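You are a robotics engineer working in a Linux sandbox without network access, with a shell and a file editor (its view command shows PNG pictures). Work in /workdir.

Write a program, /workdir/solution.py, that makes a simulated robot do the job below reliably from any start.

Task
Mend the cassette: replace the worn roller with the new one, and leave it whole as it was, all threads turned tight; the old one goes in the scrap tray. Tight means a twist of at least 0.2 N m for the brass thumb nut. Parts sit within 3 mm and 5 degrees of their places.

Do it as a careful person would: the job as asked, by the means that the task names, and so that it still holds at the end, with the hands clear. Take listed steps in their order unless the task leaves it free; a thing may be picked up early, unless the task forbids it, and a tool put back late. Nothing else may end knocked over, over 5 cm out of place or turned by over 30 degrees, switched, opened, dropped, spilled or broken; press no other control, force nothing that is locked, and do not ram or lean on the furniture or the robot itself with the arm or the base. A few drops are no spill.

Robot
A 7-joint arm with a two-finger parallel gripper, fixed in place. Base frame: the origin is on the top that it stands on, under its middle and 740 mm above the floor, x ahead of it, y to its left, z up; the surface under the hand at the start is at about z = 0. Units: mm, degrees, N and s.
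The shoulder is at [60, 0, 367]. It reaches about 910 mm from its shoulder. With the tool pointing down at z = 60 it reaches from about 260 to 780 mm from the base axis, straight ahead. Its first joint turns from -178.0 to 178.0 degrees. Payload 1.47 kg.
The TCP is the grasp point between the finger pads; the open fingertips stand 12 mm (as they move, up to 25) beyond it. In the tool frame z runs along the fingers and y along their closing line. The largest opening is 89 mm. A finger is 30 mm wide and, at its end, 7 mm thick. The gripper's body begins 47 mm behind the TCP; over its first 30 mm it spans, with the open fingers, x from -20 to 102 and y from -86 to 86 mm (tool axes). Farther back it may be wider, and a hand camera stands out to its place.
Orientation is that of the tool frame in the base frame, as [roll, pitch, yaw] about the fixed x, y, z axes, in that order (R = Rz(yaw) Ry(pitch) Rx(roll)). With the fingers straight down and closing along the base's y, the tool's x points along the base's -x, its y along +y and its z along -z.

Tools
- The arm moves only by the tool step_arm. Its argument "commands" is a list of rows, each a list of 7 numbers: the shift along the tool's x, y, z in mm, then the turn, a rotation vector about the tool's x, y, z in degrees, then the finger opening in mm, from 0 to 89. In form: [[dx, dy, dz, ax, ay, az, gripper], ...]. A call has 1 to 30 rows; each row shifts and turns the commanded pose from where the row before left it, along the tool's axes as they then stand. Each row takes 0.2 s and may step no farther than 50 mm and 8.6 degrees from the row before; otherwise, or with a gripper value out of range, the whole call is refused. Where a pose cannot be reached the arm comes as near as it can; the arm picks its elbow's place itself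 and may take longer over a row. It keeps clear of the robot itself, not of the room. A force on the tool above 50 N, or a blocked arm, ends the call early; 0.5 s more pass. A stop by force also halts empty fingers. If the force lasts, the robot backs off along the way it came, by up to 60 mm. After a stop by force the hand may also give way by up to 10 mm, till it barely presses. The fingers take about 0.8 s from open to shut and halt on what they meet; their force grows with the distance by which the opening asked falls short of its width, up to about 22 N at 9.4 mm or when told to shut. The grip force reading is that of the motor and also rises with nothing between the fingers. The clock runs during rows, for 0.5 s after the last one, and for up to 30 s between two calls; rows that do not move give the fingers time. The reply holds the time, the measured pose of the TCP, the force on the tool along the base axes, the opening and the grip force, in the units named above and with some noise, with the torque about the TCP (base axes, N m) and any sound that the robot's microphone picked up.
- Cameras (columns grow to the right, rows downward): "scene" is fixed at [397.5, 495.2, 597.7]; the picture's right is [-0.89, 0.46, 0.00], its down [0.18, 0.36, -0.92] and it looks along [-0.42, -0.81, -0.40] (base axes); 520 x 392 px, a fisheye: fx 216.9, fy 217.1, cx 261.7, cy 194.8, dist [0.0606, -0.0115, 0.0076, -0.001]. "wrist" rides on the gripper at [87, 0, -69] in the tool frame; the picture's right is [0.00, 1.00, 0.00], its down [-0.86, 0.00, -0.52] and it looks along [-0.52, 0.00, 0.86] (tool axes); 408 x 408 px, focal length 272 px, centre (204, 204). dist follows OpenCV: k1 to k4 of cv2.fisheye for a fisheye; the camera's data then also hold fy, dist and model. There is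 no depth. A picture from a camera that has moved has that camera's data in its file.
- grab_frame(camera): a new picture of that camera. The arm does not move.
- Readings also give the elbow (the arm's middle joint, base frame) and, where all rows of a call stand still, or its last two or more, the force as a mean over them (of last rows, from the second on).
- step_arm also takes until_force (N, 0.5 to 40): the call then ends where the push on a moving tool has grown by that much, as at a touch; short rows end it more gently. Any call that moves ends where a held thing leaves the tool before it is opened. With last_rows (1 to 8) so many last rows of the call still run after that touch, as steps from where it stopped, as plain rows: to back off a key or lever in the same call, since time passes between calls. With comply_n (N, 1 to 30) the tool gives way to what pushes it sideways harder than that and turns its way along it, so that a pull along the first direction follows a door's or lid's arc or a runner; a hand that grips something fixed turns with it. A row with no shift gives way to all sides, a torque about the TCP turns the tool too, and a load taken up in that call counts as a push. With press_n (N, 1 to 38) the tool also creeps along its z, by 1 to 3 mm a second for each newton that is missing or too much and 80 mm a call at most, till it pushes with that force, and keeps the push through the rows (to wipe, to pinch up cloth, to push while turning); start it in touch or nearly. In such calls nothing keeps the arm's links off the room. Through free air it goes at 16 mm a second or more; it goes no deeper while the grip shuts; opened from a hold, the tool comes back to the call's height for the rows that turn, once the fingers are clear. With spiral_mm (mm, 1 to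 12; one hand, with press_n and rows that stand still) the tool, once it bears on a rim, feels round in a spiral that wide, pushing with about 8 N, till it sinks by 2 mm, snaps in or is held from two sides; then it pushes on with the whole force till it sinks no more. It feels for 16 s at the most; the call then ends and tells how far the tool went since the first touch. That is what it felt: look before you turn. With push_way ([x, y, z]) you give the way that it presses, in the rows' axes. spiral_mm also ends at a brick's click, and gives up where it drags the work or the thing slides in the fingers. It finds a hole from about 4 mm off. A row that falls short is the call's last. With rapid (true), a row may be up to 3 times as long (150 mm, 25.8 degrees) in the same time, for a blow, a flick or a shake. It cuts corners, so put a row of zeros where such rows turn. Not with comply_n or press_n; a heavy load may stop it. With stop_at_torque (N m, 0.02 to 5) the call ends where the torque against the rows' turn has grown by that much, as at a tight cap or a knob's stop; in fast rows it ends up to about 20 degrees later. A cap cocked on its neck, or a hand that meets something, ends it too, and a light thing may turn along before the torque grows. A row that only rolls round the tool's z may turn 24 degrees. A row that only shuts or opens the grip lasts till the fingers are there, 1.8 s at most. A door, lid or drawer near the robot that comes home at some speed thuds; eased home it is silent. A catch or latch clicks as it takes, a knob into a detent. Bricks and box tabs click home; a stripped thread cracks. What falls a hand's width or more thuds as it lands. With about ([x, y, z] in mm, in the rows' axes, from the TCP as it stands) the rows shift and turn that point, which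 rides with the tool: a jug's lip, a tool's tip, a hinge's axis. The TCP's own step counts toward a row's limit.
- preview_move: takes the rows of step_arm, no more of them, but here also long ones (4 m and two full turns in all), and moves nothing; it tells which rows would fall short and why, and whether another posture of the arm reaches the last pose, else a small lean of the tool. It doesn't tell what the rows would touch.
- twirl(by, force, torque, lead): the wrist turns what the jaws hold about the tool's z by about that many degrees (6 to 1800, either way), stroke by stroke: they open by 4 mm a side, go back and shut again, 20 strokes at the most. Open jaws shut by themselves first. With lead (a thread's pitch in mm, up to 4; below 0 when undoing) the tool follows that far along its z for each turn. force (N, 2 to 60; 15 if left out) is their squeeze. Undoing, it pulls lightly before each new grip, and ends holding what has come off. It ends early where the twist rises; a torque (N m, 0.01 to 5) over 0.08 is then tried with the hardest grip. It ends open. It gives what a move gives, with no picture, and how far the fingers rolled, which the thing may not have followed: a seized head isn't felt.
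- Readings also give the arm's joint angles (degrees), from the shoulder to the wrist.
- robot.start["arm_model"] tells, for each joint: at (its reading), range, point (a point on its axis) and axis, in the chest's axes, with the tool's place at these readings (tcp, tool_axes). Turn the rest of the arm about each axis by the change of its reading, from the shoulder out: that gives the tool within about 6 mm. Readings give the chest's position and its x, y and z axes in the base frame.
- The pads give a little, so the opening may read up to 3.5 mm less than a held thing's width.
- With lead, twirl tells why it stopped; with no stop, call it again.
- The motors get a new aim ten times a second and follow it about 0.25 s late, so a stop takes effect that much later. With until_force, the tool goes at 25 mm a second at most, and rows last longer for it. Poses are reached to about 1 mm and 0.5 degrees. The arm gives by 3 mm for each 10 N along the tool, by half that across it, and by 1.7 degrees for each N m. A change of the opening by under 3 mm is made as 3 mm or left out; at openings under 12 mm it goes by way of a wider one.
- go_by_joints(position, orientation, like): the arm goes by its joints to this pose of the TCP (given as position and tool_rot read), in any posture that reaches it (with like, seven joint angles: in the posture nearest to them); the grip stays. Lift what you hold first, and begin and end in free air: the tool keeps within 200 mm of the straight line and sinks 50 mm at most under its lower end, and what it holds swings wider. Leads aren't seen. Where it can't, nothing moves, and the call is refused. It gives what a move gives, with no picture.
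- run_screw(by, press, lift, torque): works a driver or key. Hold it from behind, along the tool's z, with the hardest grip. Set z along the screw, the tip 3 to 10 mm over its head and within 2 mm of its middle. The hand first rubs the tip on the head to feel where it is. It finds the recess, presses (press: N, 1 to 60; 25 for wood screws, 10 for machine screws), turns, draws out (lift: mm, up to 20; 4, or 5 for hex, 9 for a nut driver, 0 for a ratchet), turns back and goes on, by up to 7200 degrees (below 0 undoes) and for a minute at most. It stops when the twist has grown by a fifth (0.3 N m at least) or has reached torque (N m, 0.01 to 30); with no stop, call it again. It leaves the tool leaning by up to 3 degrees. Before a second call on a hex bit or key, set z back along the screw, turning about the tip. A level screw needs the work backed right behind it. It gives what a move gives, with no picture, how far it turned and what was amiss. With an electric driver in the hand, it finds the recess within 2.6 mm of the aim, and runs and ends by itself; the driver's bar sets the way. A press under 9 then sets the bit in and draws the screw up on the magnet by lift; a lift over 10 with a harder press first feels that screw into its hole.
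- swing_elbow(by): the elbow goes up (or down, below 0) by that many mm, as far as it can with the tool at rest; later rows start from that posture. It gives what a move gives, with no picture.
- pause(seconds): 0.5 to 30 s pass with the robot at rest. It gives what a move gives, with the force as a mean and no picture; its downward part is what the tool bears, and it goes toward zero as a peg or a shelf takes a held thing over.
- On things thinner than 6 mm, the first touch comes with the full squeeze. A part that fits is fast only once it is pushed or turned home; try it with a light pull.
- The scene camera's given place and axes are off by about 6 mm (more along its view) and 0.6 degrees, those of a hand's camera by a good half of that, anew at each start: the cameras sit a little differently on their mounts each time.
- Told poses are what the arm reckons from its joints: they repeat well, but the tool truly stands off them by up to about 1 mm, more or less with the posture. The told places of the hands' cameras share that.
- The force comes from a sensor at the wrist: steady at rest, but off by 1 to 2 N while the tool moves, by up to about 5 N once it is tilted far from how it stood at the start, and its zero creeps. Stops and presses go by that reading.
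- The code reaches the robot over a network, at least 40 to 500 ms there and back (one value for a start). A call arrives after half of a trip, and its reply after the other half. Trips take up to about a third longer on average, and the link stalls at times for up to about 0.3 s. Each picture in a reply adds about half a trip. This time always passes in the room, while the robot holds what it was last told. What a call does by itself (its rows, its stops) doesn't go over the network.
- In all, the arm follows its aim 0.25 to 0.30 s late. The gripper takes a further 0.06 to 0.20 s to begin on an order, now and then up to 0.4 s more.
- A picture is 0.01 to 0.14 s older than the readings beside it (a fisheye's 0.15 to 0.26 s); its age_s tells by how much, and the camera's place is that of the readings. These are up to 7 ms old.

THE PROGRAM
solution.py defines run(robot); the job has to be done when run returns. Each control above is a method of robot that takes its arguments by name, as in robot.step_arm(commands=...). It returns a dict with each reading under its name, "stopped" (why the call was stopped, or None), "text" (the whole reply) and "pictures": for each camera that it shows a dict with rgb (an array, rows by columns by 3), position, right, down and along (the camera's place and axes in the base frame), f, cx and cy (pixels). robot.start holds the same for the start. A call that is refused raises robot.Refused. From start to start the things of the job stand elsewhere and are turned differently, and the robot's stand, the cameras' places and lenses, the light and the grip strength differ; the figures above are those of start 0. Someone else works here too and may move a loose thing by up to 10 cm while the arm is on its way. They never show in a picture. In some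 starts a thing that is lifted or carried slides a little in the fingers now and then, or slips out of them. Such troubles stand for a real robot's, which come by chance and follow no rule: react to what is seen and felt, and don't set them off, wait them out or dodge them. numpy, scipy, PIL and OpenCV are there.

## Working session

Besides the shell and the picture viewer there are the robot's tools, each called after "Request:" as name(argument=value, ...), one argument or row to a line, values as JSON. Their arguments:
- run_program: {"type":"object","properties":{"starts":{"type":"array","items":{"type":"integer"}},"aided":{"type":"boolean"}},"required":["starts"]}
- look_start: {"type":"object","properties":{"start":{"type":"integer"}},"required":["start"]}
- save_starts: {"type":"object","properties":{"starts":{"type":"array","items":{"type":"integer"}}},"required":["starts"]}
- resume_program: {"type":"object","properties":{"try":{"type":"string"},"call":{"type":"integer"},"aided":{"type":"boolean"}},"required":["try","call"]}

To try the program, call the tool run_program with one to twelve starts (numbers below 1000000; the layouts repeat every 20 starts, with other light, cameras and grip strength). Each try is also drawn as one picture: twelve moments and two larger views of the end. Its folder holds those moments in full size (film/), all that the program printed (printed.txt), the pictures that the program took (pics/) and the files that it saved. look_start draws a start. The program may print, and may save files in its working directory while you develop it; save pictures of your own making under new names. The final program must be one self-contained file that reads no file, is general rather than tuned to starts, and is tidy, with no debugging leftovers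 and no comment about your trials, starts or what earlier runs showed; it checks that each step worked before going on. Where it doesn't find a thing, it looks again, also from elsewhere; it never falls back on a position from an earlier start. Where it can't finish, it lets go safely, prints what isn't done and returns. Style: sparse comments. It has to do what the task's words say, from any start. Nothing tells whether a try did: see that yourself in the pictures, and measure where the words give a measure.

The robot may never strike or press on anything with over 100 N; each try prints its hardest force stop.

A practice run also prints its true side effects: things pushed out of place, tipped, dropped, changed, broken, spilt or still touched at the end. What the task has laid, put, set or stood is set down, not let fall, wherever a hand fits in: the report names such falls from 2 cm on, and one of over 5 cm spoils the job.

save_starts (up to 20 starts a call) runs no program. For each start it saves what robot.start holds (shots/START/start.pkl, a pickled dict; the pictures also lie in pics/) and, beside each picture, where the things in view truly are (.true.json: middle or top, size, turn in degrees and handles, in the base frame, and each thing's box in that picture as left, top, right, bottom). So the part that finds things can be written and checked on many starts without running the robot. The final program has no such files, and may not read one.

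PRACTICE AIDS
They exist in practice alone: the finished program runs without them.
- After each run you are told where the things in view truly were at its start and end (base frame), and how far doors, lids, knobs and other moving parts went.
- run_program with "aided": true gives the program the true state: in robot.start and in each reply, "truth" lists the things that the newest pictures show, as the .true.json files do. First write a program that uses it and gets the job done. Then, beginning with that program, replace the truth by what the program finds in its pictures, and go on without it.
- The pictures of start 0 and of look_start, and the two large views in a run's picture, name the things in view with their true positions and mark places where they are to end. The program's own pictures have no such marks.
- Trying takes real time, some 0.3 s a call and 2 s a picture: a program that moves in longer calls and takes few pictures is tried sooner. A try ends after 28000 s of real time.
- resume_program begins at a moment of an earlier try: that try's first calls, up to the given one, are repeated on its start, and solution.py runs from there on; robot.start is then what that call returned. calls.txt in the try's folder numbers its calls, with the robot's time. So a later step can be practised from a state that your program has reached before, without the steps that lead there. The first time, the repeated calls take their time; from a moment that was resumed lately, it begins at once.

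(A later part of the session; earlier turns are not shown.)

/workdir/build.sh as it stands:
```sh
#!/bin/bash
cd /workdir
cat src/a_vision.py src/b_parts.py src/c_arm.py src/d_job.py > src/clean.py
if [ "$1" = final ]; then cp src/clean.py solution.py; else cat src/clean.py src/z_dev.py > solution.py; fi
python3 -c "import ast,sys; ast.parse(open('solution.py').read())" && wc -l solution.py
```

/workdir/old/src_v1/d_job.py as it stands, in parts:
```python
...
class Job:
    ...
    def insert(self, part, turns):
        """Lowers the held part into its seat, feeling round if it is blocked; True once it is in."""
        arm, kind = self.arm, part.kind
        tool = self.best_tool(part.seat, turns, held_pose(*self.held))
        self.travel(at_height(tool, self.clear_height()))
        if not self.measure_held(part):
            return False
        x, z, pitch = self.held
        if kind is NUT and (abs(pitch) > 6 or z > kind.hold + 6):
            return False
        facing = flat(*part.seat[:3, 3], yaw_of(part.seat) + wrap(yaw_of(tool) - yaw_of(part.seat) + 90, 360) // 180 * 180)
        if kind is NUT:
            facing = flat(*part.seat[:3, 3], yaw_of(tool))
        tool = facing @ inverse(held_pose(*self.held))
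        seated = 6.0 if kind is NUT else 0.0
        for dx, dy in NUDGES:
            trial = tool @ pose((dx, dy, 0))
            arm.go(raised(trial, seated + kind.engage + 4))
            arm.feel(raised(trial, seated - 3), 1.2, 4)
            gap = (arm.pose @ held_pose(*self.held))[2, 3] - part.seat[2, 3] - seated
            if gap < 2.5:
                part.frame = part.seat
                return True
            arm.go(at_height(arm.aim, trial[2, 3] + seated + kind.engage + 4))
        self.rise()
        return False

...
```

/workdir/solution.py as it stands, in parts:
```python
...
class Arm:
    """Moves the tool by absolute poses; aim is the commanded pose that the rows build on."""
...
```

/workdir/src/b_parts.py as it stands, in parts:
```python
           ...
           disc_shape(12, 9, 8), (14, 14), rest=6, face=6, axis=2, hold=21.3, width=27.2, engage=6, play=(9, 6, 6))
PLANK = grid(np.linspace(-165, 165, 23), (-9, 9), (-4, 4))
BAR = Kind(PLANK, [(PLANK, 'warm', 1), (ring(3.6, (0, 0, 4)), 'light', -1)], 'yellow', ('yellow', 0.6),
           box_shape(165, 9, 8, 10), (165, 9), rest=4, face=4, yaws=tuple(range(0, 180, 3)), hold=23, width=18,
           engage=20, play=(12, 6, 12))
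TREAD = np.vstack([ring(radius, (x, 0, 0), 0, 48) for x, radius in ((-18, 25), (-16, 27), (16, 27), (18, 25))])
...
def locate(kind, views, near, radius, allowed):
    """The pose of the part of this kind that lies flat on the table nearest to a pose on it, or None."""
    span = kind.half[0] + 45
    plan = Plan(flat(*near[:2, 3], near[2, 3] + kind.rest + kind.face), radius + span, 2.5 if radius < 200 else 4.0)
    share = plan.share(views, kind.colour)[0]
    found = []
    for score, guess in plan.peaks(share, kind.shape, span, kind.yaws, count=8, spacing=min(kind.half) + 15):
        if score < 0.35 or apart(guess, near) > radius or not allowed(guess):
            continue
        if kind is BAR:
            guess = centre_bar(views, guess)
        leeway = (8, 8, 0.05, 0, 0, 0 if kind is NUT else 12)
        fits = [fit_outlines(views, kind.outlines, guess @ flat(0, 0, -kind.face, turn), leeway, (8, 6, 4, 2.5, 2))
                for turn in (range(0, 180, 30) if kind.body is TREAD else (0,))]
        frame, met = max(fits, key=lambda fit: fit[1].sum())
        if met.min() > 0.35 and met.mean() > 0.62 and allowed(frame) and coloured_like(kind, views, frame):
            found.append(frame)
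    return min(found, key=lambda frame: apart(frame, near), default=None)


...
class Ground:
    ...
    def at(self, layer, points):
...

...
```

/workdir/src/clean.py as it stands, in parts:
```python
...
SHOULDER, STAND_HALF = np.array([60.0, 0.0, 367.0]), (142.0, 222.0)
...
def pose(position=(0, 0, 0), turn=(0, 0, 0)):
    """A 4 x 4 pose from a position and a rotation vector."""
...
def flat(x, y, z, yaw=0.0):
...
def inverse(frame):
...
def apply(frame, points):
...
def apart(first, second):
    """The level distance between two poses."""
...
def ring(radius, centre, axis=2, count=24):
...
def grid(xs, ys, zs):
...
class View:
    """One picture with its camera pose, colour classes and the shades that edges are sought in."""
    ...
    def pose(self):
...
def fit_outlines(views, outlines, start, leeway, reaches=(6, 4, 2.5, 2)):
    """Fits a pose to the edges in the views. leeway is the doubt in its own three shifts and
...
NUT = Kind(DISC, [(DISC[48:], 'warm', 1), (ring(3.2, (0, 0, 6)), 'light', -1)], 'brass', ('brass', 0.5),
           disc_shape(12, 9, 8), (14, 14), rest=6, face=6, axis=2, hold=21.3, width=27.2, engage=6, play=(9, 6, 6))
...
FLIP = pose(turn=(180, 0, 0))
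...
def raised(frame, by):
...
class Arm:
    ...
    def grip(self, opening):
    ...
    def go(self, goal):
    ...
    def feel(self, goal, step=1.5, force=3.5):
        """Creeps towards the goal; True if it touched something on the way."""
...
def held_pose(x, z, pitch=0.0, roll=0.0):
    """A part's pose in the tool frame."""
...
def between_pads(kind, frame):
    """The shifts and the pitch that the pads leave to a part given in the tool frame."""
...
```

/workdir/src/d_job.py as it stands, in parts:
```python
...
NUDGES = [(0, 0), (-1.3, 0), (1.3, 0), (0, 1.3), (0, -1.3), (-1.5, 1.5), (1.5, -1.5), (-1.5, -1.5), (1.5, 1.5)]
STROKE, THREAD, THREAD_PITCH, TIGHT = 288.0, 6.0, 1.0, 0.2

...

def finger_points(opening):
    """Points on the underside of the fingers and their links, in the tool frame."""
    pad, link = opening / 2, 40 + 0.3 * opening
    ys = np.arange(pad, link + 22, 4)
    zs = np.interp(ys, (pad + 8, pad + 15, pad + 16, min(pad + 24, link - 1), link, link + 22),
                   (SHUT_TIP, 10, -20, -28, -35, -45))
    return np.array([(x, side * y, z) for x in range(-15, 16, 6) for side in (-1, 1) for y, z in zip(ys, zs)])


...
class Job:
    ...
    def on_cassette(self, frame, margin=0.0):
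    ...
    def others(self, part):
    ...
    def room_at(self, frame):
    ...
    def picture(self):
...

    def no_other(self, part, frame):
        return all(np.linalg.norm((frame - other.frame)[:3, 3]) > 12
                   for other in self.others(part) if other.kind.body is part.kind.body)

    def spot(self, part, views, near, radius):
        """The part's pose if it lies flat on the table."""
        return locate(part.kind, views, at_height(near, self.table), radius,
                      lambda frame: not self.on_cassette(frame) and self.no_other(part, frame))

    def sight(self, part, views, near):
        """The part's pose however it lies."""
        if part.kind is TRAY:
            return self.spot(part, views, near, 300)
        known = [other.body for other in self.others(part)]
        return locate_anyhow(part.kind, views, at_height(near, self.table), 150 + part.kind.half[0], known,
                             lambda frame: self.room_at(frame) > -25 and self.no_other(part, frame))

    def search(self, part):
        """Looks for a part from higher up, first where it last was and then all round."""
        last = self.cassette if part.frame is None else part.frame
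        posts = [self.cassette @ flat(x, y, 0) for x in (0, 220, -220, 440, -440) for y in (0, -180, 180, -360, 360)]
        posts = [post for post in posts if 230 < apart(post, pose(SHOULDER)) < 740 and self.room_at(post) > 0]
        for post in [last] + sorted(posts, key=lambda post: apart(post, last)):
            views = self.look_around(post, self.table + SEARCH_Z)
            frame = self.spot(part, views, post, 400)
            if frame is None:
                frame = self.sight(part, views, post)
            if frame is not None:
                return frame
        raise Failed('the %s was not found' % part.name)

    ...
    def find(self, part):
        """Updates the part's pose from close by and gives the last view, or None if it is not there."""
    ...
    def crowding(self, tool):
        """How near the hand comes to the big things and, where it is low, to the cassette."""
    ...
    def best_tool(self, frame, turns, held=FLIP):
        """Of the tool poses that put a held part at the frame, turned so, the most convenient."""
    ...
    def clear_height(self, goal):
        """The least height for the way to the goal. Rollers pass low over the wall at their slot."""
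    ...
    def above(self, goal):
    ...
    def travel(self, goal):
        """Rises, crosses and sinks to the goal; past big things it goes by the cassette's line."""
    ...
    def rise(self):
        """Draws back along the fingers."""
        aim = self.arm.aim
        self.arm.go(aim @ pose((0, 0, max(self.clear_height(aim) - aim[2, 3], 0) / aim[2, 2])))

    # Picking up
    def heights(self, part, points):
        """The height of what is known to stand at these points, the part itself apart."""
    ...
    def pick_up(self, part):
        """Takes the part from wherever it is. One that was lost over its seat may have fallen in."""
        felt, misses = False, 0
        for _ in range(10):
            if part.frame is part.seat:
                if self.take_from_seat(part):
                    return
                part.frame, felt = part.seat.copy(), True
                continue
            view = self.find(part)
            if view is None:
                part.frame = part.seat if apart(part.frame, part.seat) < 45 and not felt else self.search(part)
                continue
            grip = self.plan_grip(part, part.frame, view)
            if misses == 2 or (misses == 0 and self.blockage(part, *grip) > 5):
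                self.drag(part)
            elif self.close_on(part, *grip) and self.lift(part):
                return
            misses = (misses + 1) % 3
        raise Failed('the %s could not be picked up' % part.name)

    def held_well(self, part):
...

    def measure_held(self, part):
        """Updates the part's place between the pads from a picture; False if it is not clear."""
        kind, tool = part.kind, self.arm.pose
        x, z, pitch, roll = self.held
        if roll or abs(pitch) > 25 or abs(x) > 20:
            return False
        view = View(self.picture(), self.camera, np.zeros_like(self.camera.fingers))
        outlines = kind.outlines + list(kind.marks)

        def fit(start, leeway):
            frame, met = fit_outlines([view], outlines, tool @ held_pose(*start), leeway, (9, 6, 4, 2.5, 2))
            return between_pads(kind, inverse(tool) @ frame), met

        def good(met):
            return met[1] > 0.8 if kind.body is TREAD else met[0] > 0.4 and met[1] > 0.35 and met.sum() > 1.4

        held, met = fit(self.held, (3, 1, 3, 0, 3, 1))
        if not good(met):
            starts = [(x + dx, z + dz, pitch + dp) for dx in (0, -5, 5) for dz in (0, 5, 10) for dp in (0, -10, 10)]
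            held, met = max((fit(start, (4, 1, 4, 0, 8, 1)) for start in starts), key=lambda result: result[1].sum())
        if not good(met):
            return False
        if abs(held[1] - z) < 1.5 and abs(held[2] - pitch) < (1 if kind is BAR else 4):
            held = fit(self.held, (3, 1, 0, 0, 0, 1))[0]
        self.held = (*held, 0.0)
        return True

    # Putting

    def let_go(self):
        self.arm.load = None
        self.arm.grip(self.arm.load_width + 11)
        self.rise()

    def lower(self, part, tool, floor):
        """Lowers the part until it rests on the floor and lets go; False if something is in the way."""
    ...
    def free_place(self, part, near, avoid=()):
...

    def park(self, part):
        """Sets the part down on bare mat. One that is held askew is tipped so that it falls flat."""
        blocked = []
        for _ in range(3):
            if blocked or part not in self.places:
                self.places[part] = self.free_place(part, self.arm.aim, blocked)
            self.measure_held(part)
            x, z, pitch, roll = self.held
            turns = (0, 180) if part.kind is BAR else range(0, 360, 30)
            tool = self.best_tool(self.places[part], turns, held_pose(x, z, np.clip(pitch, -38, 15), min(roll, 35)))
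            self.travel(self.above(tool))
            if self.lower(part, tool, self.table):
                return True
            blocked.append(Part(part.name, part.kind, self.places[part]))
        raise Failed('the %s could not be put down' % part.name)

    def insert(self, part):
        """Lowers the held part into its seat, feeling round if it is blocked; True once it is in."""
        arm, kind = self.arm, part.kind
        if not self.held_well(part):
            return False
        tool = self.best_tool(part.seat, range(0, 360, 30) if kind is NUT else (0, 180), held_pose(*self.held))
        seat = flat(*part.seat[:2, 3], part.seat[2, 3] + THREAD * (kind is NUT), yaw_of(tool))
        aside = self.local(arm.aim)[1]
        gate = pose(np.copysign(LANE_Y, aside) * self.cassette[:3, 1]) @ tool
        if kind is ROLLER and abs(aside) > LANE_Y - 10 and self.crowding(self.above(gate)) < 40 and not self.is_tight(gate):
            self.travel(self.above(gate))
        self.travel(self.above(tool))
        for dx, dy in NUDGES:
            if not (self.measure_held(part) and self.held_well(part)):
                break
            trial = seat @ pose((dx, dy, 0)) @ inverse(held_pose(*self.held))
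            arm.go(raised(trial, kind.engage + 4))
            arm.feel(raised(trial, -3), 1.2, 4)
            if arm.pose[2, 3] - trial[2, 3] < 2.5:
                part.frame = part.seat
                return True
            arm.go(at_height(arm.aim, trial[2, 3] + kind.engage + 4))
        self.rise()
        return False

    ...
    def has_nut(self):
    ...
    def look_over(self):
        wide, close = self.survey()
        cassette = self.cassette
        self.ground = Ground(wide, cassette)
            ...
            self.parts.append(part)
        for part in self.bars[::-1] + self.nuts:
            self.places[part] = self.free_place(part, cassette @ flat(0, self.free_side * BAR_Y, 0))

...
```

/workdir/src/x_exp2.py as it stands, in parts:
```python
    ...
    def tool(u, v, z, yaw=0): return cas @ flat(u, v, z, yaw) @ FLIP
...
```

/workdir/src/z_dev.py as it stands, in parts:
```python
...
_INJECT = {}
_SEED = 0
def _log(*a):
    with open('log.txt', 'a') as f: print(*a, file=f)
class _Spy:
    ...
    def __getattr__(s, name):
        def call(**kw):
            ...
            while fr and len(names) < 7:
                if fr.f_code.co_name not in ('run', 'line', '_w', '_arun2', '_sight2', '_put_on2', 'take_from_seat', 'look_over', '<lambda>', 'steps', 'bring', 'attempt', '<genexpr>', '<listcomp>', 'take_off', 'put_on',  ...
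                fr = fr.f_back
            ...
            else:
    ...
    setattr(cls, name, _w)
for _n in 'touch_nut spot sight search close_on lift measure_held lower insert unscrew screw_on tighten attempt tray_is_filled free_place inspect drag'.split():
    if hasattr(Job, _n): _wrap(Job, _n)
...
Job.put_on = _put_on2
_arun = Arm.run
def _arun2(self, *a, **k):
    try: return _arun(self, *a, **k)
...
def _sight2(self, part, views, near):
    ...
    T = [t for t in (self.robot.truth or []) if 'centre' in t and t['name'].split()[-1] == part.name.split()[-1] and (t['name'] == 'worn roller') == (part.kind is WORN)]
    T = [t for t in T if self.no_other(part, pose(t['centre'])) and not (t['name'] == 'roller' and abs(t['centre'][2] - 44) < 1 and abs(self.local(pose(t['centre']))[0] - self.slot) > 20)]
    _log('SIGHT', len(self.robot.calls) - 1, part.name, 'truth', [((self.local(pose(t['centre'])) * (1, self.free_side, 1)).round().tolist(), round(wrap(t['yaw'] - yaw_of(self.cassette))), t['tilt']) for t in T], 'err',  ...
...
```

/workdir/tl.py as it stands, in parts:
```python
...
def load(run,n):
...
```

```bash
cd /workdir && python3 t_held3.py 018_start2 018_start5 018_start6 018_start10 016_start6 016_start5 016_start2 016_start10 && cat > t_up.py <<'EOF'
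from t_held import *
data=[d for d in pickle.load(open('tmp/held3.pkl','rb')) if d['name']=='thumb nut']
UP=[(ring(13.9,(0,0,2),count=48),'warm',1), NUT.outlines[1], (ring(8.1,(0,0,6),count=36),'light',1)]
for d in data:
    view=View(d['pic'],d['cam'],np.zeros_like(d['cam'].fingers)); tool=d['tool']
    def fit(start,leeway,outl):
        frame,met=fit_outlines([view],outl,tool@held_pose(*start),leeway,(9,6,4,2.5,2))
        return np.array(between_pads(NUT,inverse(tool)@frame)),met
    T=[t for t in d['truth'] or [] if t['name'].startswith('brass') and np.linalg.norm(np.array(t['centre'])-tool[:3,3])<40]
    starts=[(dx,21.3+dz,dp) for dx in (0,-5,5) for dz in (0,5,10) for dp in (0,-10,10)]
    out=[]
    for o in (NUT.outlines,UP):
        a=fit((0,21.3,0),(3,1,3,0,3,1),o)
        b=max((fit(s,(4,1,4,0,8,1),o) for s in starts),key=lambda r:r[1].sum())
        out+=[a[0].round(1),a[1],b[1]]
    print(d['run'],d['i'],d['ok'],[t['tilt'] for t in T],*out)
EOF
python3 t_up.py
```

```text
227
013_start12 68 True [0] [-1.1 21.5 -0.4] [0.76 1.  ] [0.82 1.  ] [  5.8  14.4 -12. ] [0.73 0.53 0.  ] [0.77 0.53 0.  ]
013_start12 103 True [0] [-1.8 21.4 -3. ] [0.73 1.  ] [0.77 1.  ] [  6.2  13.6 -11.7] [0.55 0.53 0.  ] [0.64 0.42 0.  ]
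013_start19 68 True [0] [-1.7 22.  -1.2] [0.64 1.  ] [0.74 1.  ] [-2.3 19.  -1.5] [0.72 0.06 0.  ] [0.44 0.76 0.  ]
013_start19 102 True [0] [-1.4 22.1 -1. ] [0.59 1.  ] [0.71 1.  ] [-1.8 18.9 -1.1] [0.65 0.06 0.02] [0.37 0.82 0.  ]
014_start0 68 True [0] [-0.9 21.3 -1.3] [0.76 1.  ] [0.77 1.  ] [  5.2  14.5 -11.8] [0.61 0.56 0.  ] [0.63 0.65 0.  ]
014_start0 102 True [0] [-1.  20.7 -2.3] [0.93 1.  ] [0.93 1.  ] [-1.1 17.3 -2.6] [0.93 0.   0.  ] [0.59 0.53 0.  ]
014_start0 247 True [0] [ 0.4 19.8 -2.4] [1. 1.] [1. 1.] [ 0.3 16.4 -2.7] [1.   0.06 0.05] [1.   0.06 0.07]
014_start0 323 True [0] [-1.1 20.4 -1.4] [0.81 1.  ] [0.81 1.  ] [ 4.  14.5 -7.8] [0.29 0.56 0.15] [0.52 0.53 0.18]
014_start10 68 True [0] [-0.2 21.7 -0.8] [0.68 1.  ] [0.74 1.  ] [-0.9 18.7 -0.9] [0.72 0.   0.1 ] [0.39 0.76 0.14]
014_start10 102 True [0] [-0.8 21.4 -1. ] [0.7 1. ] [0.81 1.  ] [  6.1  14.2 -11.7] [0.58 0.61 0.  ] [0.54 0.76 0.  ]
014_start12 68 True [0] [-1.4 22.  -0.6] [0.78 1.  ] [0.81 1.  ] [  6.1  14.2 -11.9] [0.72 0.53 0.  ] [0.78 0.53 0.  ]
014_start12 103 True [0] [-0.3 21.5 -0.4] [0.62 1.  ] [0.64 1.  ] [-0.3 16.2 -6.6] [0.51 0.   0.  ] [0.48 0.62 0.  ]
014_start15 68 True [0] [-0.8 21.6 -1. ] [0.63 1.  ] [0.72 1.  ] [-1.4 18.8 -2. ] [0.69 0.12 0.05] [0.38 0.67 0.04]
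014_start15 103 True [0] [-0.9 21.7 -1.1] [0.83 1.  ] [0.92 1.  ] [-1.2 18.5 -1.6] [0.85 0.06 0.  ] [0.52 0.67 0.  ]
014_start19 68 True [0] [-1.3 22.6 -1.5] [0.62 1.  ] [0.72 1.  ] [-1.6 19.4 -1.6] [0.71 0.06 0.  ] [0.43 0.76 0.  ]
014_start19 102 True [0] [-1.6 21.8 -0.4] [0.61 1.  ] [0.67 1.  ] [-2.1 18.7 -0.7] [0.62 0.06 0.05] [0.37 0.82 0.  ]
014_start19 226 True [0] [-1.1 21.2 -1.3] [0.58 1.  ] [0.62 1.  ] [ 7.  12.9 -8.5] [0.52 0.53 0.  ] [0.34 0.72 0.  ]
014_start19 287 True [0] [-0.7 22.3 -0.9] [0.75 1.  ] [0.77 1.  ] [  5.9  14.8 -11.3] [0.75 0.58 0.02] [0.82 0.53 0.02]
014_start2 68 True [0] [-1.  22.1 -1.1] [0.79 1.  ] [0.79 1.  ] [  5.   15.1 -11.4] [0.58 0.56 0.  ] [0.66 0.65 0.02]
014_start2 102 True [0] [-1.3 21.  -2.2] [0.83 1.  ] [0.9 1. ] [-1.6 17.8 -2.6] [0.86 0.   0.  ] [0.56 0.59 0.  ]
014_start5 68 True [0] [-0.4 22.3 -0.6] [0.75 1.  ] [0.83 1.  ] [-1.  19.3 -1.3] [0.79 0.   0.  ] [0.6  0.62 0.  ]
014_start5 102 True [0] [-0.3 21.1 -1.8] [0.69 1.  ] [0.74 1.  ] [-0.8 18.1 -2.4] [0.74 0.   0.  ] [0.38 0.56 0.  ]
014_start6 88 True [0] [-2.3 16.7 -2.3] [0.87 1.  ] [0.91 1.  ] [-1.4 24.7  7.3] [0.31 0.   0.39] [0.51 0.69 0.  ]
014_start6 122 True [0] [  5.4  17.3 -10.5] [0.71 0.06] [0.79 1.  ] [  4.7  15.2 -12.3] [0.75 0.5  0.  ] [0.82 0.56 0.  ]
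016_start10 68 True [0] [-0.3 20.8 -0.5] [0.89 1.  ] [0.9 1. ] [-0.6 17.4 -0.3] [0.9  0.   0.02] [0.42 0.65 0.  ]
016_start10 102 True [0] [-0.8 21.5 -1. ] [0.83 1.  ] [0.91 1.  ] [  6.4  14.1 -12. ] [0.59 0.56 0.  ] [0.51 0.65 0.  ]
016_start2 66 True [0] [-0.9 21.5 -2.5] [0.93 1.  ] [0.93 1.  ] [-1.1 18.3 -3.2] [0.93 0.   0.  ] [0.75 0.65 0.  ]
016_start2 99 True [0] [-1.4 21.7 -1.2] [0.8 1. ] [0.8 1. ] [  4.5  14.8 -11.7] [0.61 0.56 0.  ] [0.68 0.59 0.02]
016_start5 75 True [0] [-0.3 21.7 -2.2] [0.78 1.  ] [0.85 1.  ] [-0.8 18.7 -2.8] [0.81 0.   0.  ] [0.51 0.65 0.  ]
016_start5 80 True [0] [-0.6 21.7 -1.4] [0.93 1.  ] [1. 1.] [  5.5  15.2 -13. ] [0.74 0.47 0.  ] [0.8  0.47 0.  ]
016_start6 68 True [0] [-0.2 21.7 -1. ] [0.78 1.  ] [0.78 1.  ] [-0.6 18.6 -1.6] [0.76 0.06 0.  ] [0.42 0.75 0.  ]
016_start6 101 True [0] [-0.8 21.5 -1. ] [0.97 1.  ] [0.99 1.  ] [  4.3  15.4 -11.8] [0.62 0.56 0.  ] [0.68 0.53 0.  ]
018_start5 156 False [180] [-0.6 23.9 -0.9] [0.91 0.12] [0.62 0.56] [-1.4 21.2 -2. ] [0.92 1.   0.74] [1.   1.   0.72]
018_start5 158 True [175] [-0.8 23.5 -1.3] [0.88 0.12] [0.58 1.  ] [-1.7 21.  -3. ] [0.89 1.   0.64] [0.95 1.   0.64]
018_start5 191 True [1] [-1.  21.8 -2.7] [0.91 1.  ] [0.91 1.  ] [-1.1 18.5 -3.3] [0.9  0.06 0.  ] [0.63 0.62 0.  ]
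018_start5 193 True [1] [-0.4 21.7 -1.9] [1. 1.] [1. 1.] [  5.7  15.1 -13.4] [0.75 0.56 0.  ] [0.87 0.53 0.  ]
018_start5 311 True [0] [-1.4 20.9 -1.5] [0.75 1.  ] [0.78 1.  ] [-1.8 17.8 -2.2] [0.75 0.   0.  ] [0.59 0.56 0.  ]
018_start5 377 False [180] [-2.6 24.8  6.6] [0.3  0.88] [0.39 0.88] [-0.7 21.2 -2.5] [0.58 1.   0.67] [0.67 1.   0.67]
018_start5 379 False [180] [-2.4 24.7  6.1] [0.26 0.88] [0.35 1.  ] [-0.4 21.2 -2.5] [0.61 1.   0.64] [0.67 1.   0.64]
018_start5 381 True [180] [ 0.1 24.4 -0.2] [0.89 0.12] [0.6 1. ] [-0.8 22.  -2.3] [0.88 1.   0.62] [0.97 1.   0.62]
018_start5 397 False [180] [-1.3 22.7  0.3] [0.55 0.12] [0.31 0.94] [-2.8 20.8 -2.4] [0.56 1.   0.67] [0.69 1.   0.67]
018_start5 399 False [180] [-1.1 22.6  0.2] [0.56 0.12] [0.32 0.94] [-2.6 20.5 -2.2] [0.62 1.   0.67] [0.7  1.   0.67]
018_start5 401 False [180] [  5.2  18.5 -10.4] [0.69 0.06] [0.57 0.94] [-3.  21.  -2.4] [0.86 1.   0.62] [0.94 1.   0.62]
018_start5 429 False [180] [-3.4 24.4  6.3] [0.33 1.  ] [0.42 0.88] [-1.8 21.2 -2.3] [0.59 1.   0.64] [0.63 1.   0.64]
018_start5 431 False [180] [-3.3 24.5  6.5] [0.33 1.  ] [0.42 0.88] [-1.6 21.2 -2.1] [0.62 1.   0.67] [0.66 1.   0.67]
018_start5 433 True [180] [-1.3 24.3 -0.8] [0.94 0.12] [0.58 0.94] [-2.2 21.7 -2.3] [0.95 1.   0.64] [0.98 1.   0.66]
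018_start5 448 False [180] [-3.1 23.8  5.3] [0.23 1.  ] [0.38 1.  ] [-1.5 21.  -2.3] [0.61 1.   0.67] [0.64 1.   0.67]
018_start5 450 False [180] [-3.5 24.1  6.1] [0.23 1.  ] [0.36 1.  ] [-1.9 21.  -2.2] [0.59 1.   0.67] [0.62 1.   0.67]
018_start5 452 True [180] [-1.8 24.  -0.5] [0.94 0.12] [0.48 1.  ] [-2.7 21.6 -2.3] [0.89 1.   0.64] [0.95 1.   0.66]
018_start5 467 False [180] [-3.8 23.8  6.6] [0.3  0.94] [0.39 1.  ] [-2.6 21.1 -2.3] [0.59 1.   0.64] [0.64 1.   0.64]
018_start5 469 True [180] [-3.6 23.8  6.4] [0.28 0.94] [0.39 1.  ] [-2.5 21.2 -2.4] [0.59 1.   0.64] [0.63 1.   0.64]
018_start5 472 True [173] [-1.5 23.8 -0.9] [0.92 0.12] [0.5 1. ] [-2.6 21.5 -3. ] [0.94 0.88 0.62] [0.97 1.   0.62]
018_start6 69 True [0] [-0.5 20.9 -1.5] [0.96 1.  ] [0.97 1.  ] [-0.9 17.8 -2.1] [0.96 0.06 0.  ] [0.62 0.5  0.  ]
018_start6 71 True [0] [  5.8  17.1 -10.5] [0.73 0.06] [1. 1.] [  4.9  15.2 -12.5] [0.75 0.5  0.  ] [0.88 0.47 0.  ]
018_start6 104 True [0] [-1.1 22.1 -1.3] [0.91 1.  ] [0.94 1.  ] [  4.5  15.7 -11.9] [0.61 0.56 0.  ] [0.66 0.53 0.  ]
018_start6 107 True [0] [  5.7  17.  -10.5] [0.7  0.06] [1. 1.] [  5.1  14.8 -12.2] [0.72 0.5  0.  ] [0.85 0.47 0.  ]
018_start6 242 True [0] [-1.  20.4 -2. ] [0.67 1.  ] [0.72 1.  ] [-1.5 17.5 -3. ] [0.67 0.06 0.  ] [0.54 0.62 0.  ]
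018_start6 246 True [0] [-0.8 20.7 -2.4] [0.62 1.  ] [0.71 1.  ] [-1.2 17.7 -3.4] [0.67 0.12 0.  ] [0.59 0.65 0.  ]
018_start6 321 False [179] [-3.1 25.   7.1] [0.56 0.62] [0.52 0.81] [-0.8 20.9 -1.5] [0.69 1.   0.88] [0.74 1.   0.9 ]
018_start6 323 True [179] [-3.  24.9  7.2] [0.56 0.69] [0.55 0.75] [-1.  21.1 -1.6] [0.73 1.   0.93] [0.76 1.   0.92]
018_start6 326 True [173] [-0.4 24.  -0.7] [0.9  0.12] [0.58 0.81] [-1.1 21.3 -1.8] [0.88 1.   0.75] [1.   1.   0.74]
018_start6 343 True [180] [-4.2 24.8  8. ] [0.48 0.75] [0.45 1.  ] [-2.7 21.6 -1.3] [0.65 1.   0.9 ] [0.73 1.   0.9 ]
018_start6 345 True [180] [-2.1 23.9 -0. ] [0.65 0.06] [0.59 0.88] [-2.9 21.2 -1.5] [0.7  1.   0.97] [0.73 1.   1.  ]
018_start6 347 True [171] [ 4.9 19.  -9.1] [0.69 0.  ] [0.6 1. ] [-3.  21.4 -1.3] [0.89 1.   0.85] [0.94 1.   0.82]
018_start6 364 True [180] [-1.9 23.5  0.2] [0.68 0.06] [0.59 1.  ] [-2.9 21.1 -1.3] [0.7 1.  0.9] [0.74 1.   0.9 ]
018_start6 366 True [180] [-2.  23.8 -0. ] [0.65 0.06] [0.59 1.  ] [-2.8 21.2 -1.3] [0.71 1.   0.92] [0.74 1.   0.92]
018_start6 368 True [172] [ 5.  19.  -9.3] [0.71 0.  ] [0.59 1.  ] [-2.8 21.3 -1.2] [0.89 1.   0.9 ] [0.97 1.   0.87]
018_start6 385 False [180] [-1.7 23.3 -0.2] [0.67 0.06] [0.58 0.81] [-2.7 20.9 -1.5] [0.7  1.   0.77] [0.76 1.   0.77]
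018_start6 387 False [180] [-1.5 23.3 -0.3] [0.68 0.06] [0.59 0.75] [-2.6 20.9 -1.6] [0.68 1.   0.79] [0.76 1.   0.79]
018_start6 389 True [180] [-1.6 23.8 -0.1] [0.91 0.06] [0.59 1.  ] [-2.4 21.2 -1.7] [0.91 1.   0.77] [1.   1.   0.77]
018_start6 406 True [180] [-1.4 23.4  0.2] [0.68 0.06] [0.59 0.94] [-2.4 20.9 -1.3] [0.7  1.   0.87] [0.77 1.   0.87]
018_start6 408 True [180] [-1.3 25.9  8.4] [0.41 0.69] [0.58 0.94] [-1.8 24.6 -1. ] [0.6  1.   0.82] [0.7  1.   0.82]
018_start6 411 True [171] [-1.3 26.7  8. ] [0.38 0.69] [0.58 1.  ] [-2.3 25.7 -1. ] [0.86 1.   0.79] [0.98 1.   0.82]
018_start6 451 True [180] [-2.  23.8 -0.1] [0.64 0.06] [0.52 0.94] [-2.8 21.2 -1.5] [0.67 1.   0.82] [0.71 1.   0.82]
018_start6 453 True [180] [-1.7 23.8 -0. ] [0.67 0.06] [0.53 0.94] [-2.5 21.3 -1.4] [0.74 1.   0.9 ] [0.76 1.   0.87]
018_start6 456 True [172] [-1.9 24.   0.2] [0.91 0.06] [0.6  0.94] [-2.9 21.5 -1.4] [0.94 1.   0.9 ] [0.97 1.   0.9 ]
018_start10 68 True [0] [ 0.1 21.3 -0.7] [0.94 1.  ] [0.94 1.  ] [-0.4 18.1 -0.8] [0.94 0.   0.  ] [0.51 0.65 0.  ]
018_start10 70 True [0] [ 0.3 21.9 -0.9] [1. 1.] [1. 1.] [  7.7  14.4 -12.6] [0.72 0.53 0.  ] [0.81 0.5  0.  ]
018_start10 102 True [0] [ 0.1 21.8 -0.9] [0.91 1.  ] [0.93 1.  ] [ 0.  18.3 -1.1] [0.94 0.06 0.02] [0.52 0.71 0.  ]
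018_start10 104 True [0] [ 0.6 21.  -1.3] [0.99 1.  ] [0.99 1.  ] [ 0.1 17.9 -1.6] [0.97 0.   0.  ] [0.78 0.53 0.  ]
018_start10 229 True [1] [-1.5 20.4 -2.1] [0.77 1.  ] [0.8 1. ] [  5.6  13.2 -13. ] [0.57 0.58 0.  ] [0.52 0.71 0.  ]
018_start10 233 True [1] [-0.7 20.7 -2. ] [0.79 1.  ] [0.81 1.  ] [  6.1  13.7 -13.2] [0.57 0.58 0.  ] [0.53 0.65 0.  ]
018_start10 237 True [1] [-0.7 20.6 -1.6] [0.73 1.  ] [0.84 1.  ] [  6.2  13.6 -12.9] [0.53 0.53 0.  ] [0.53 0.65 0.  ]
018_start10 241 True [1] [-1.  20.4 -2.1] [0.8 1. ] [0.83 1.  ] [  5.9  13.4 -13.3] [0.59 0.53 0.  ] [0.51 0.65 0.  ]
018_start10 245 True [1] [-0.7 20.7 -2.2] [0.8 1. ] [0.83 1.  ] [  6.5  13.4 -13.3] [0.59 0.58 0.  ] [0.55 0.65 0.  ]
018_start10 310 True [0] [ 0.2 21.6 -1. ] [0.77 1.  ] [0.84 1.  ] [-0.7 19.1 -2.8] [0.78 0.12 0.07] [0.51 0.71 0.  ]
018_start2 66 True [0] [-0.8 21.  -2.7] [0.9 1. ] [0.92 1.  ] [-0.9 17.8 -3.1] [0.92 0.   0.  ] [0.63 0.56 0.  ]
018_start2 68 True [0] [-0.8 21.3 -1.5] [1. 1.] [1. 1.] [  5.4  14.3 -12.5] [0.74 0.5  0.  ] [0.78 0.56 0.  ]
018_start2 101 True [0] [-0.7 21.3 -1.4] [0.75 1.  ] [0.77 1.  ] [ 1.8 17.  -8.9] [0.58 0.67 0.  ] [0.55 0.88 0.02]
018_start2 103 True [0] [ 0.1 21.9 -1.3] [1. 1.] [1. 1.] [  6.2  14.9 -12.5] [0.75 0.5  0.04] [0.81 0.5  0.02]
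```

```bash
cd /workdir && python3 t_ground.py 018_start2 018_start5 018_start6 018_start10
```

```text
(no output)
```

View /workdir/tmp/m.png

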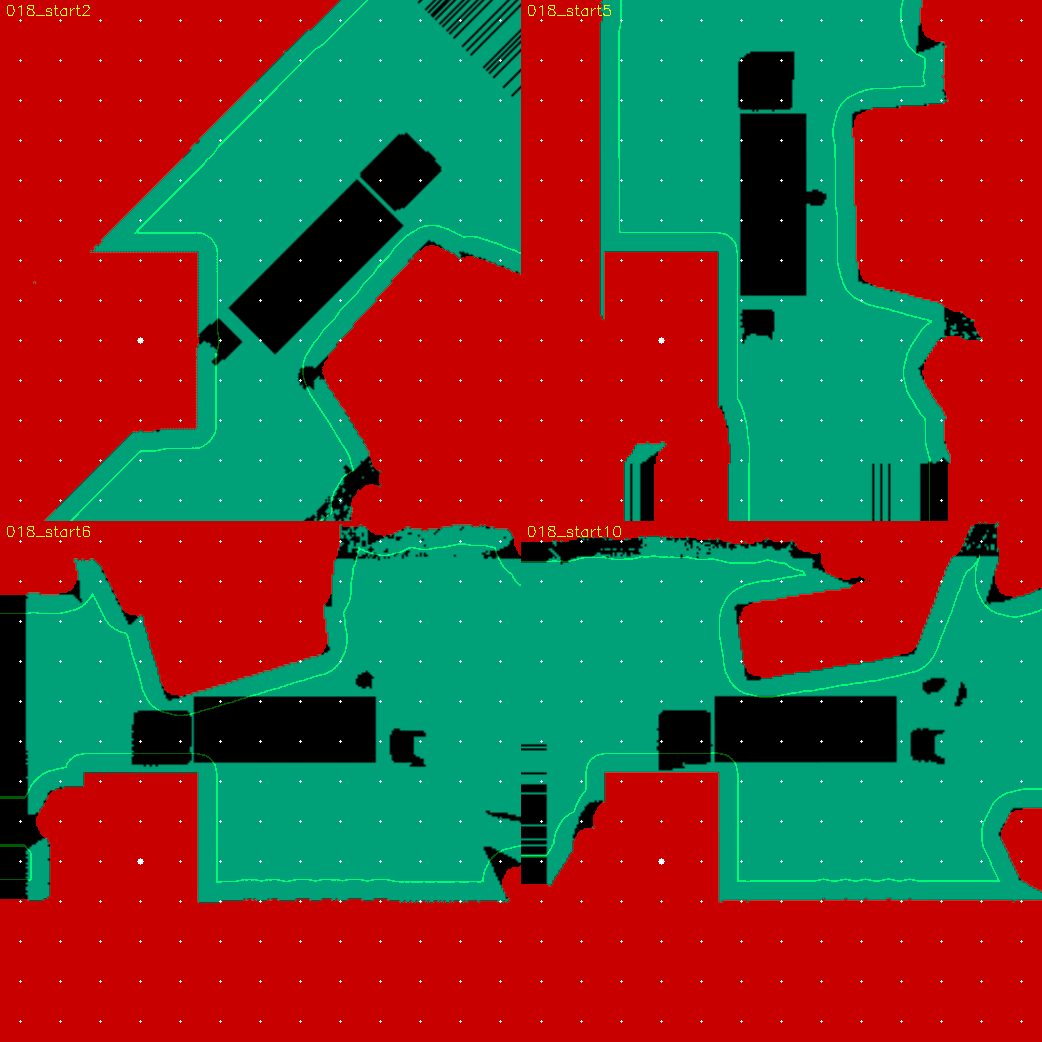

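```bash
cd /workdir && cp -r src old/src_v3 && python3 - <<'EOF'
import re
def sub(path, old, new, count=1):
    s=open(path).read()
    assert s.count(old)>=1, (path, old)
    assert count!=1 or s.count(old)==1, ('multi', old)
    open(path,'w').write(s.replace(old,new))
B='src/b_parts.py'; D='src/d_job.py'
sub(B,"""PLANK = grid(""","""UPTURNED = [(ring(13.9, (0, 0, 2), count=48), 'warm', 1), NUT.outlines[1], (ring(8.1, (0, 0, 6), count=36), 'light', 1)]
PLANK = grid(""")
sub(B,"met.mean() > 0.62 and allowed","met.mean() > (0.62 if len(views) == 1 else 0.53) and allowed")
sub(D,"""STROKE, THREAD""","""PAD_CORNER, TAKING_LEAN, LEAVING_LEAN = (-15, 0, 25), 58.0, -26.0
STROKE, THREAD""")
sub(D,'''def finger_points(opening):''','''def leaning(place, lean):
    """The tool pose with the pads' far corner at the place and the camera's side raised by the lean."""
    return place @ pose(turn=(0, -lean, 0)) @ FLIP @ inverse(pose(PAD_CORNER))


def finger_points(opening):''')
sub(D,'''    def no_other(self, part, frame):
        return all(np.linalg.norm((frame - other.frame)[:3, 3]) > 12
                   for other in self.others(part) if other.kind.body is part.kind.body)
''','''    def may_be(self, part, frame):
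        """Whether the place is in reach, not inside a big thing and not that of a like part."""
        alike = [other for other in self.others(part) if other.kind.body is part.kind.body]
        return (apart(frame, pose(SHOULDER)) < 860 and self.room_at(frame) > -25
                and all(np.linalg.norm((frame - other.frame)[:3, 3]) > 12 for other in alike))
''')
sub(D,"not self.on_cassette(frame) and self.no_other(part, frame))","not self.on_cassette(frame) and self.may_be(part, frame))")
sub(D,"lambda frame: self.room_at(frame) > -25 and self.no_other(part, frame))","lambda frame: self.may_be(part, frame))")
sub(D,'''    def search(self, part):
        """Looks for a part from higher up, first where it last was and then all round."""''','''    def search(self, part, tried=()):
        """Looks for a part from higher up, first where it last was and then all round."""''')
sub(D,'''            frame = self.spot(part, views, post, 400)
            if frame is None:
                frame = self.sight(part, views, post)
            if frame is not None:
                return frame
''','''            for seek in (self.spot, self.sight):
                frame = seek(part, views, post)
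                if frame is not None and all(apart(frame, other) > 30 for other in tried):
                    return frame
''')
sub(D,"def spot(self, part, views, near, radius):","def spot(self, part, views, near, radius=400):")
sub(D,'''        """Draws back along the fingers."""
        aim = self.arm.aim
        self.arm.go(aim @ pose((0, 0, max(self.clear_height(aim) - aim[2, 3], 0) / aim[2, 2])))
''','''        """Goes up, keeping the pads in their planes."""
        aim = self.arm.aim
        way = aim[2, :3] * (1, 0, 1)
        self.arm.go(aim @ pose(way * max(self.clear_height(aim) - aim[2, 3], 0) / (way @ way)))
''')
sub(D,'''        felt, misses = False, 0
''','''        felt, misses, tried = False, 0, []
''')
sub(D,'''            if view is None:
                part.frame = part.seat if apart(part.frame, part.seat) < 45 and not felt else self.search(part)
                continue
''','''            if not felt and apart(part.frame, part.seat) < (45 if view is None else 4):
                part.frame = part.seat
                continue
            if view is None:
                part.frame = self.search(part, tried)
                tried.append(part.frame)
                continue
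''')
s=open(D).read()
a=s.index('    def measure_held(self, part):'); b=s.index('    # Putting')
s=s[:a]+'''    def measure_held(self, part):
        """Updates the part's place between the pads from a picture; False if it is not clear."""
        kind, tool = part.kind, self.arm.pose
        x, z, pitch, roll = self.held
        if roll == 90 or abs(pitch) > 25 or abs(x) > 20:
            return False
        view = View(self.picture(), self.camera, np.zeros_like(self.camera.fingers))
        faces = [(180.0, UPTURNED)] * (kind is NUT) + [(0.0, kind.outlines + list(kind.marks))]
        around = [(x + dx, z + dz, pitch + dp) for dx in (0, -5, 5) for dz in (0, 5, 10) for dp in (0, -10, 10)]

        def fit(outlines, start, leeway):
            frame, met = fit_outlines([view], outlines, tool @ held_pose(*start), leeway, (9, 6, 4, 2.5, 2))
            return between_pads(kind, inverse(tool) @ frame), met

        for starts, leeway in ((around[:1], (3, 1, 3, 0, 3, 1)), (around, (4, 1, 4, 0, 8, 1))):
            for roll, outlines in faces:
                held, met = max((fit(outlines, start, leeway) for start in starts), key=lambda result: result[1].sum())
                if met[1] > 0.8 if kind.body is TREAD else met.min() > 0.4 and met[:2].sum() > 1.4:
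                    if abs(held[1] - z) < 1.5 and abs(held[2] - pitch) < (1 if kind is BAR else 4):
                        held = fit(outlines, (held[0], z, pitch), (3, 1, 0, 0, 0, 1))[0]
                    self.held = (*held, roll)
                    return True
        return False

'''+s[b:]
open(D,'w').write(s)
sub(D,'''    def park(self, part):
        """Sets the part down on bare mat. One that is held askew is tipped so that it falls flat."""
        blocked = []
        for _ in range(3):
            if blocked or part not in self.places:
                self.places[part] = self.free_place(part, self.arm.aim, blocked)
            self.measure_held(part)
            x, z, pitch, roll = self.held
''','''    def room_to_lean(self, part):
        """The place on the mat with the most room for the hand to lean both ways along its x."""
        area = grid(np.arange(-200, 151, 14), np.arange(-70, 71, 14), 0)
        weights = 100 / (10 + np.linalg.norm(area, axis=1)) ** 2

        def cost(place):
            points = apply(place, area)
            taken = 1 - self.ground.at(self.ground.bare, points) + (self.heights(part, points) > self.table + 1)
            hand = sum(self.crowding(leaning(place, lean)) for lean in (TAKING_LEAN, LEAVING_LEAN))
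            return 100 * weights @ taken + hand + max(150 - self.room_at(place), 0) + 0.1 * apart(place, self.arm.aim)

        return min((flat(*SHOULDER[:2], self.table, bearing) @ flat(reach, 0, 0, turn) for reach in (420, 490, 560)
                    for bearing in range(-120, 121, 5) for turn in (0, -35, 35, -70, 70)), key=cost)

    def turn_over(self, nut):
        """Walks an upturned nut over its rim: twice it is taken leaning one way and left leaning the other."""
        arm, place = self.arm, self.room_to_lean(nut)
        tool = place @ inverse(held_pose(*self.held[:3]))
        self.travel(self.above(tool))
        if not self.lower(nut, tool, self.table):
            return False
        taking, leaving = leaning(place, TAKING_LEAN), leaning(place, LEAVING_LEAN)
        for _ in range(2):
            arm.go(raised(taking, 40))
            arm.feel(raised(taking, 8), 5) or arm.feel(raised(taking, -5), 1, 3)
            arm.go(raised(arm.aim, 1.5))
            arm.grip(0)
            arm.load_width = arm.reading['width']
            if not self.has_nut():
                break
            arm.load = nut
            arm.go(raised(taking, 25))
            arm.go(raised(leaving, 35))
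            arm.feel(raised(leaving, 22), 5) or arm.feel(raised(leaving, 5), 1, 3)
            arm.load = None
            arm.grip(NUT.width + 11)
            arm.go(raised(leaving, 40))
        self.let_go()
        return True

    def park(self, part):
        """Sets the part down on bare mat. One that is held askew is tipped so that it falls flat."""
        blocked = []
        for _ in range(3):
            if blocked or part not in self.places:
                self.places[part] = self.free_place(part, self.arm.aim, blocked)
            self.measure_held(part)
            x, z, pitch, roll = self.held
            if roll == 180 and self.turn_over(part):
                return False
''')
sub(D,'''        if not self.held_well(part):
            return False
        tool = self.best_tool(part.seat''','''        if kind is NUT:
            self.measure_held(part)
        if not self.held_well(part):
            return False
        tool = self.best_tool(part.seat''')
sub(D,"for part in self.bars[::-1] + self.nuts:","for part in self.nuts + self.bars[::-1]:")
Z='src/z_dev.py'
sub(Z,"self.no_other(part, pose(t['centre']))","self.may_be(part, pose(t['centre']))")
sub(Z,"inspect drag'","inspect drag turn_over room_to_lean'")
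EOF
grep -n "def attempt" -A 16 src/d_job.py
```

```text
541:    def attempt(self, part, put):
542-        """Picks the part up and puts it; False if it had to be parked instead or slipped out."""
543-        arm = self.arm
544-        try:
545-            self.pick_up(part)
546-            if put(part):
547-                return True
548-            self.park(part)
549-        except Dropped:
550-            part.frame = raised(arm.pose @ held_pose(*self.held), 10)
551-            self.let_go()
552-        return False
553-
554-    def bring(self, part, put):
555-        if not any(self.attempt(part, put) for _ in range(8)):
556-            raise Failed('the %s could not be brought to its place' % part.name)
557-
```

```bash
cd /workdir && python3 - <<'EOF'
def sub(path, old, new):
    s=open(path).read()
    assert s.count(old)==1, (path, old)
    open(path,'w').write(s.replace(old,new))
D='src/d_job.py'; Z='src/z_dev.py'
sub(D,"""                return True
            self.park(part)
""","""                return True
            if arm.load is not None:
                self.park(part)
""")
sub(Z,"_SEED = 0\n","_SEED = 0\n_UPTURN = False\n")
sub(Z,"_arun = Arm.run\n","""_park = Job.park
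def _park2(self, part):
    if _UPTURN and part is self.nuts[0] and not getattr(self, 'flipped', False):
        self.flipped = True; self.measure_held(part); self.turn_over(part); self.find(part); return True
    return _park(self, part)
Job.park = _park2
_arun = Arm.run
""")
sub(Z,"'_sight2', ","'_sight2', '_park2', ")
EOF
./build.sh && sed -i 's/^_UPTURN = False/_UPTURN = True/' solution.py
```

```text
1549 solution.py
```

Request:
run_program(
  starts=[2,5,6],
  aided=true,
)

```text
start 2: the program ran to its end; ended at 866 s after 445 calls; force stops 0; side effects: none; picture: runs/020_start2/film.png
truly, at the start (base frame, mm): roller middle [537.0, 283.0, 44.0], turned -135.0 degrees; roller middle [481.0, 226.0, 44.0], turned -135.0 degrees; roller middle [417.0, -76.0, 27.0], turned 37.0 degrees; roller middle [339.0, 85.0, 44.0], turned -135.0 degrees; keeper bar middle [416.0, 206.0, 54.0], turned -135.0 degrees; keeper bar middle [461.0, 161.0, 54.0], turned -135.0 degrees; brass thumb nut middle [416.0, 206.0, 64.0], turned -135.0 degrees; brass thumb nut middle [461.0, 161.0, 64.0], turned -135.0 degrees; worn roller middle [396.0, 141.0, 44.0], turned -135.0 degrees; scrap tray top [636.0, 410.0, 4.0], turned -135.0 degrees; leaflet middle [652.0, 30.0, 133.0], turned -131.0 degrees; scrap tray middle [636.0, 410.0, 20.0], turned -135.0 degrees; roller stand middle [205.0, 7.0, 20.0], turned -135.0 degrees
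truly, at the end (base frame, mm): roller middle [537.0, 283.0, 44.0], turned -135.0 degrees; roller middle [481.0, 226.0, 44.0], turned -135.0 degrees; roller middle [395.0, 141.0, 44.0], turned 45.0 degrees; roller middle [339.0, 85.0, 44.0], turned -135.0 degrees; keeper bar middle [417.0, 206.0, 54.0], turned -135.0 degrees; keeper bar middle [462.0, 161.0, 54.0], turned -135.0 degrees; brass thumb nut middle [416.0, 206.0, 64.0], turned 167.0 degrees; brass thumb nut middle [461.0, 161.0, 64.0], turned -16.0 degrees; worn roller middle [635.0, 408.0, 31.0], turned -135.0 degrees; scrap tray top [637.0, 410.0, 4.0], turned -135.0 degrees; leaflet middle [653.0, 29.0, 133.0], turned -131.0 degrees; scrap tray middle [637.0, 410.0, 20.0], turned -135.0 degrees; roller stand middle [205.0, 7.0, 20.0], turned -135.0 degrees
Done. Twists: 0.30 and 0.31 N m.

start 5: the program ran to its end; ended at 1014 s after 513 calls; force stops 0; side effects: none; picture: runs/020_start5/film.png
truly, at the start (base frame, mm): roller middle [280.0, 480.0, 44.0], turned -90.0 degrees; roller middle [280.0, 400.0, 44.0], turned -90.0 degrees; roller middle [380.0, 356.0, 27.0], turned 173.0 degrees; roller middle [280.0, 200.0, 44.0], turned -90.0 degrees; keeper bar middle [248.0, 340.0, 54.0], turned -90.0 degrees; keeper bar middle [312.0, 340.0, 54.0], turned -90.0 degrees; brass thumb nut middle [248.0, 340.0, 64.0], turned -90.0 degrees; brass thumb nut middle [312.0, 340.0, 64.0], turned -90.0 degrees; worn roller middle [280.0, 280.0, 44.0], turned -90.0 degrees; scrap tray top [260.0, 640.0, 4.0], turned -90.0 degrees
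truly, at the end (base frame, mm): 
Stopped: the thumb nut could not be brought to its place. Not done: screw on the thumb nuts; check the cassette.

start 6: the program ran to its end; ended at 1240 s after 690 calls; force stops 0; side effects: none; picture: runs/020_start6/film.png
truly, at the start (base frame, mm): roller middle [220.0, 330.0, 44.0], turned 0.0 degrees; roller middle [300.0, 330.0, 44.0], turned 0.0 degrees; roller middle [546.0, 444.0, 27.0], turned -134.0 degrees; roller middle [500.0, 330.0, 44.0], turned 0.0 degrees; keeper bar middle [360.0, 298.0, 54.0], turned 0.0 degrees; keeper bar middle [360.0, 362.0, 54.0], turned 0.0 degrees; brass thumb nut middle [360.0, 298.0, 64.0], turned 0.0 degrees; brass thumb nut middle [360.0, 362.0, 64.0], turned 0.0 degrees; worn roller middle [420.0, 330.0, 44.0], turned 0.0 degrees; scrap tray top [60.0, 310.0, 4.0], turned 0.0 degrees; scrap tray middle [60.0, 310.0, 20.0], turned 0.0 degrees; leaflet middle [240.0, 555.0, 133.0], turned 17.0 degrees
truly, at the end (base frame, mm): roller middle [220.0, 330.0, 44.0], turned 0.0 degrees; roller middle [300.0, 330.0, 44.0], turned 0.0 degrees; roller middle [421.0, 330.0, 44.0], turned 180.0 degrees; roller middle [500.0, 330.0, 44.0], turned 0.0 degrees; keeper bar middle [361.0, 297.0, 54.0], turned 0.0 degrees; keeper bar middle [360.0, 362.0, 54.0], turned 0.0 degrees; brass thumb nut middle [360.0, 298.0, 64.0], turned 56.0 degrees; brass thumb nut middle [360.0, 362.0, 64.0], turned 37.0 degrees; worn roller middle [58.0, 312.0, 31.0], turned 90.0 degrees; scrap tray top [60.0, 310.0, 4.0], turned 0.0 degrees; roller stand middle [650.0, 290.0, 20.0], turned 0.0 degrees; leaflet middle [240.0, 555.0, 133.0], turned 17.0 degrees; scrap tray middle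 [60.0, 310.0, 20.0], turned 0.0 degrees
Done. Twists: 0.30 and 0.32 N m.
```

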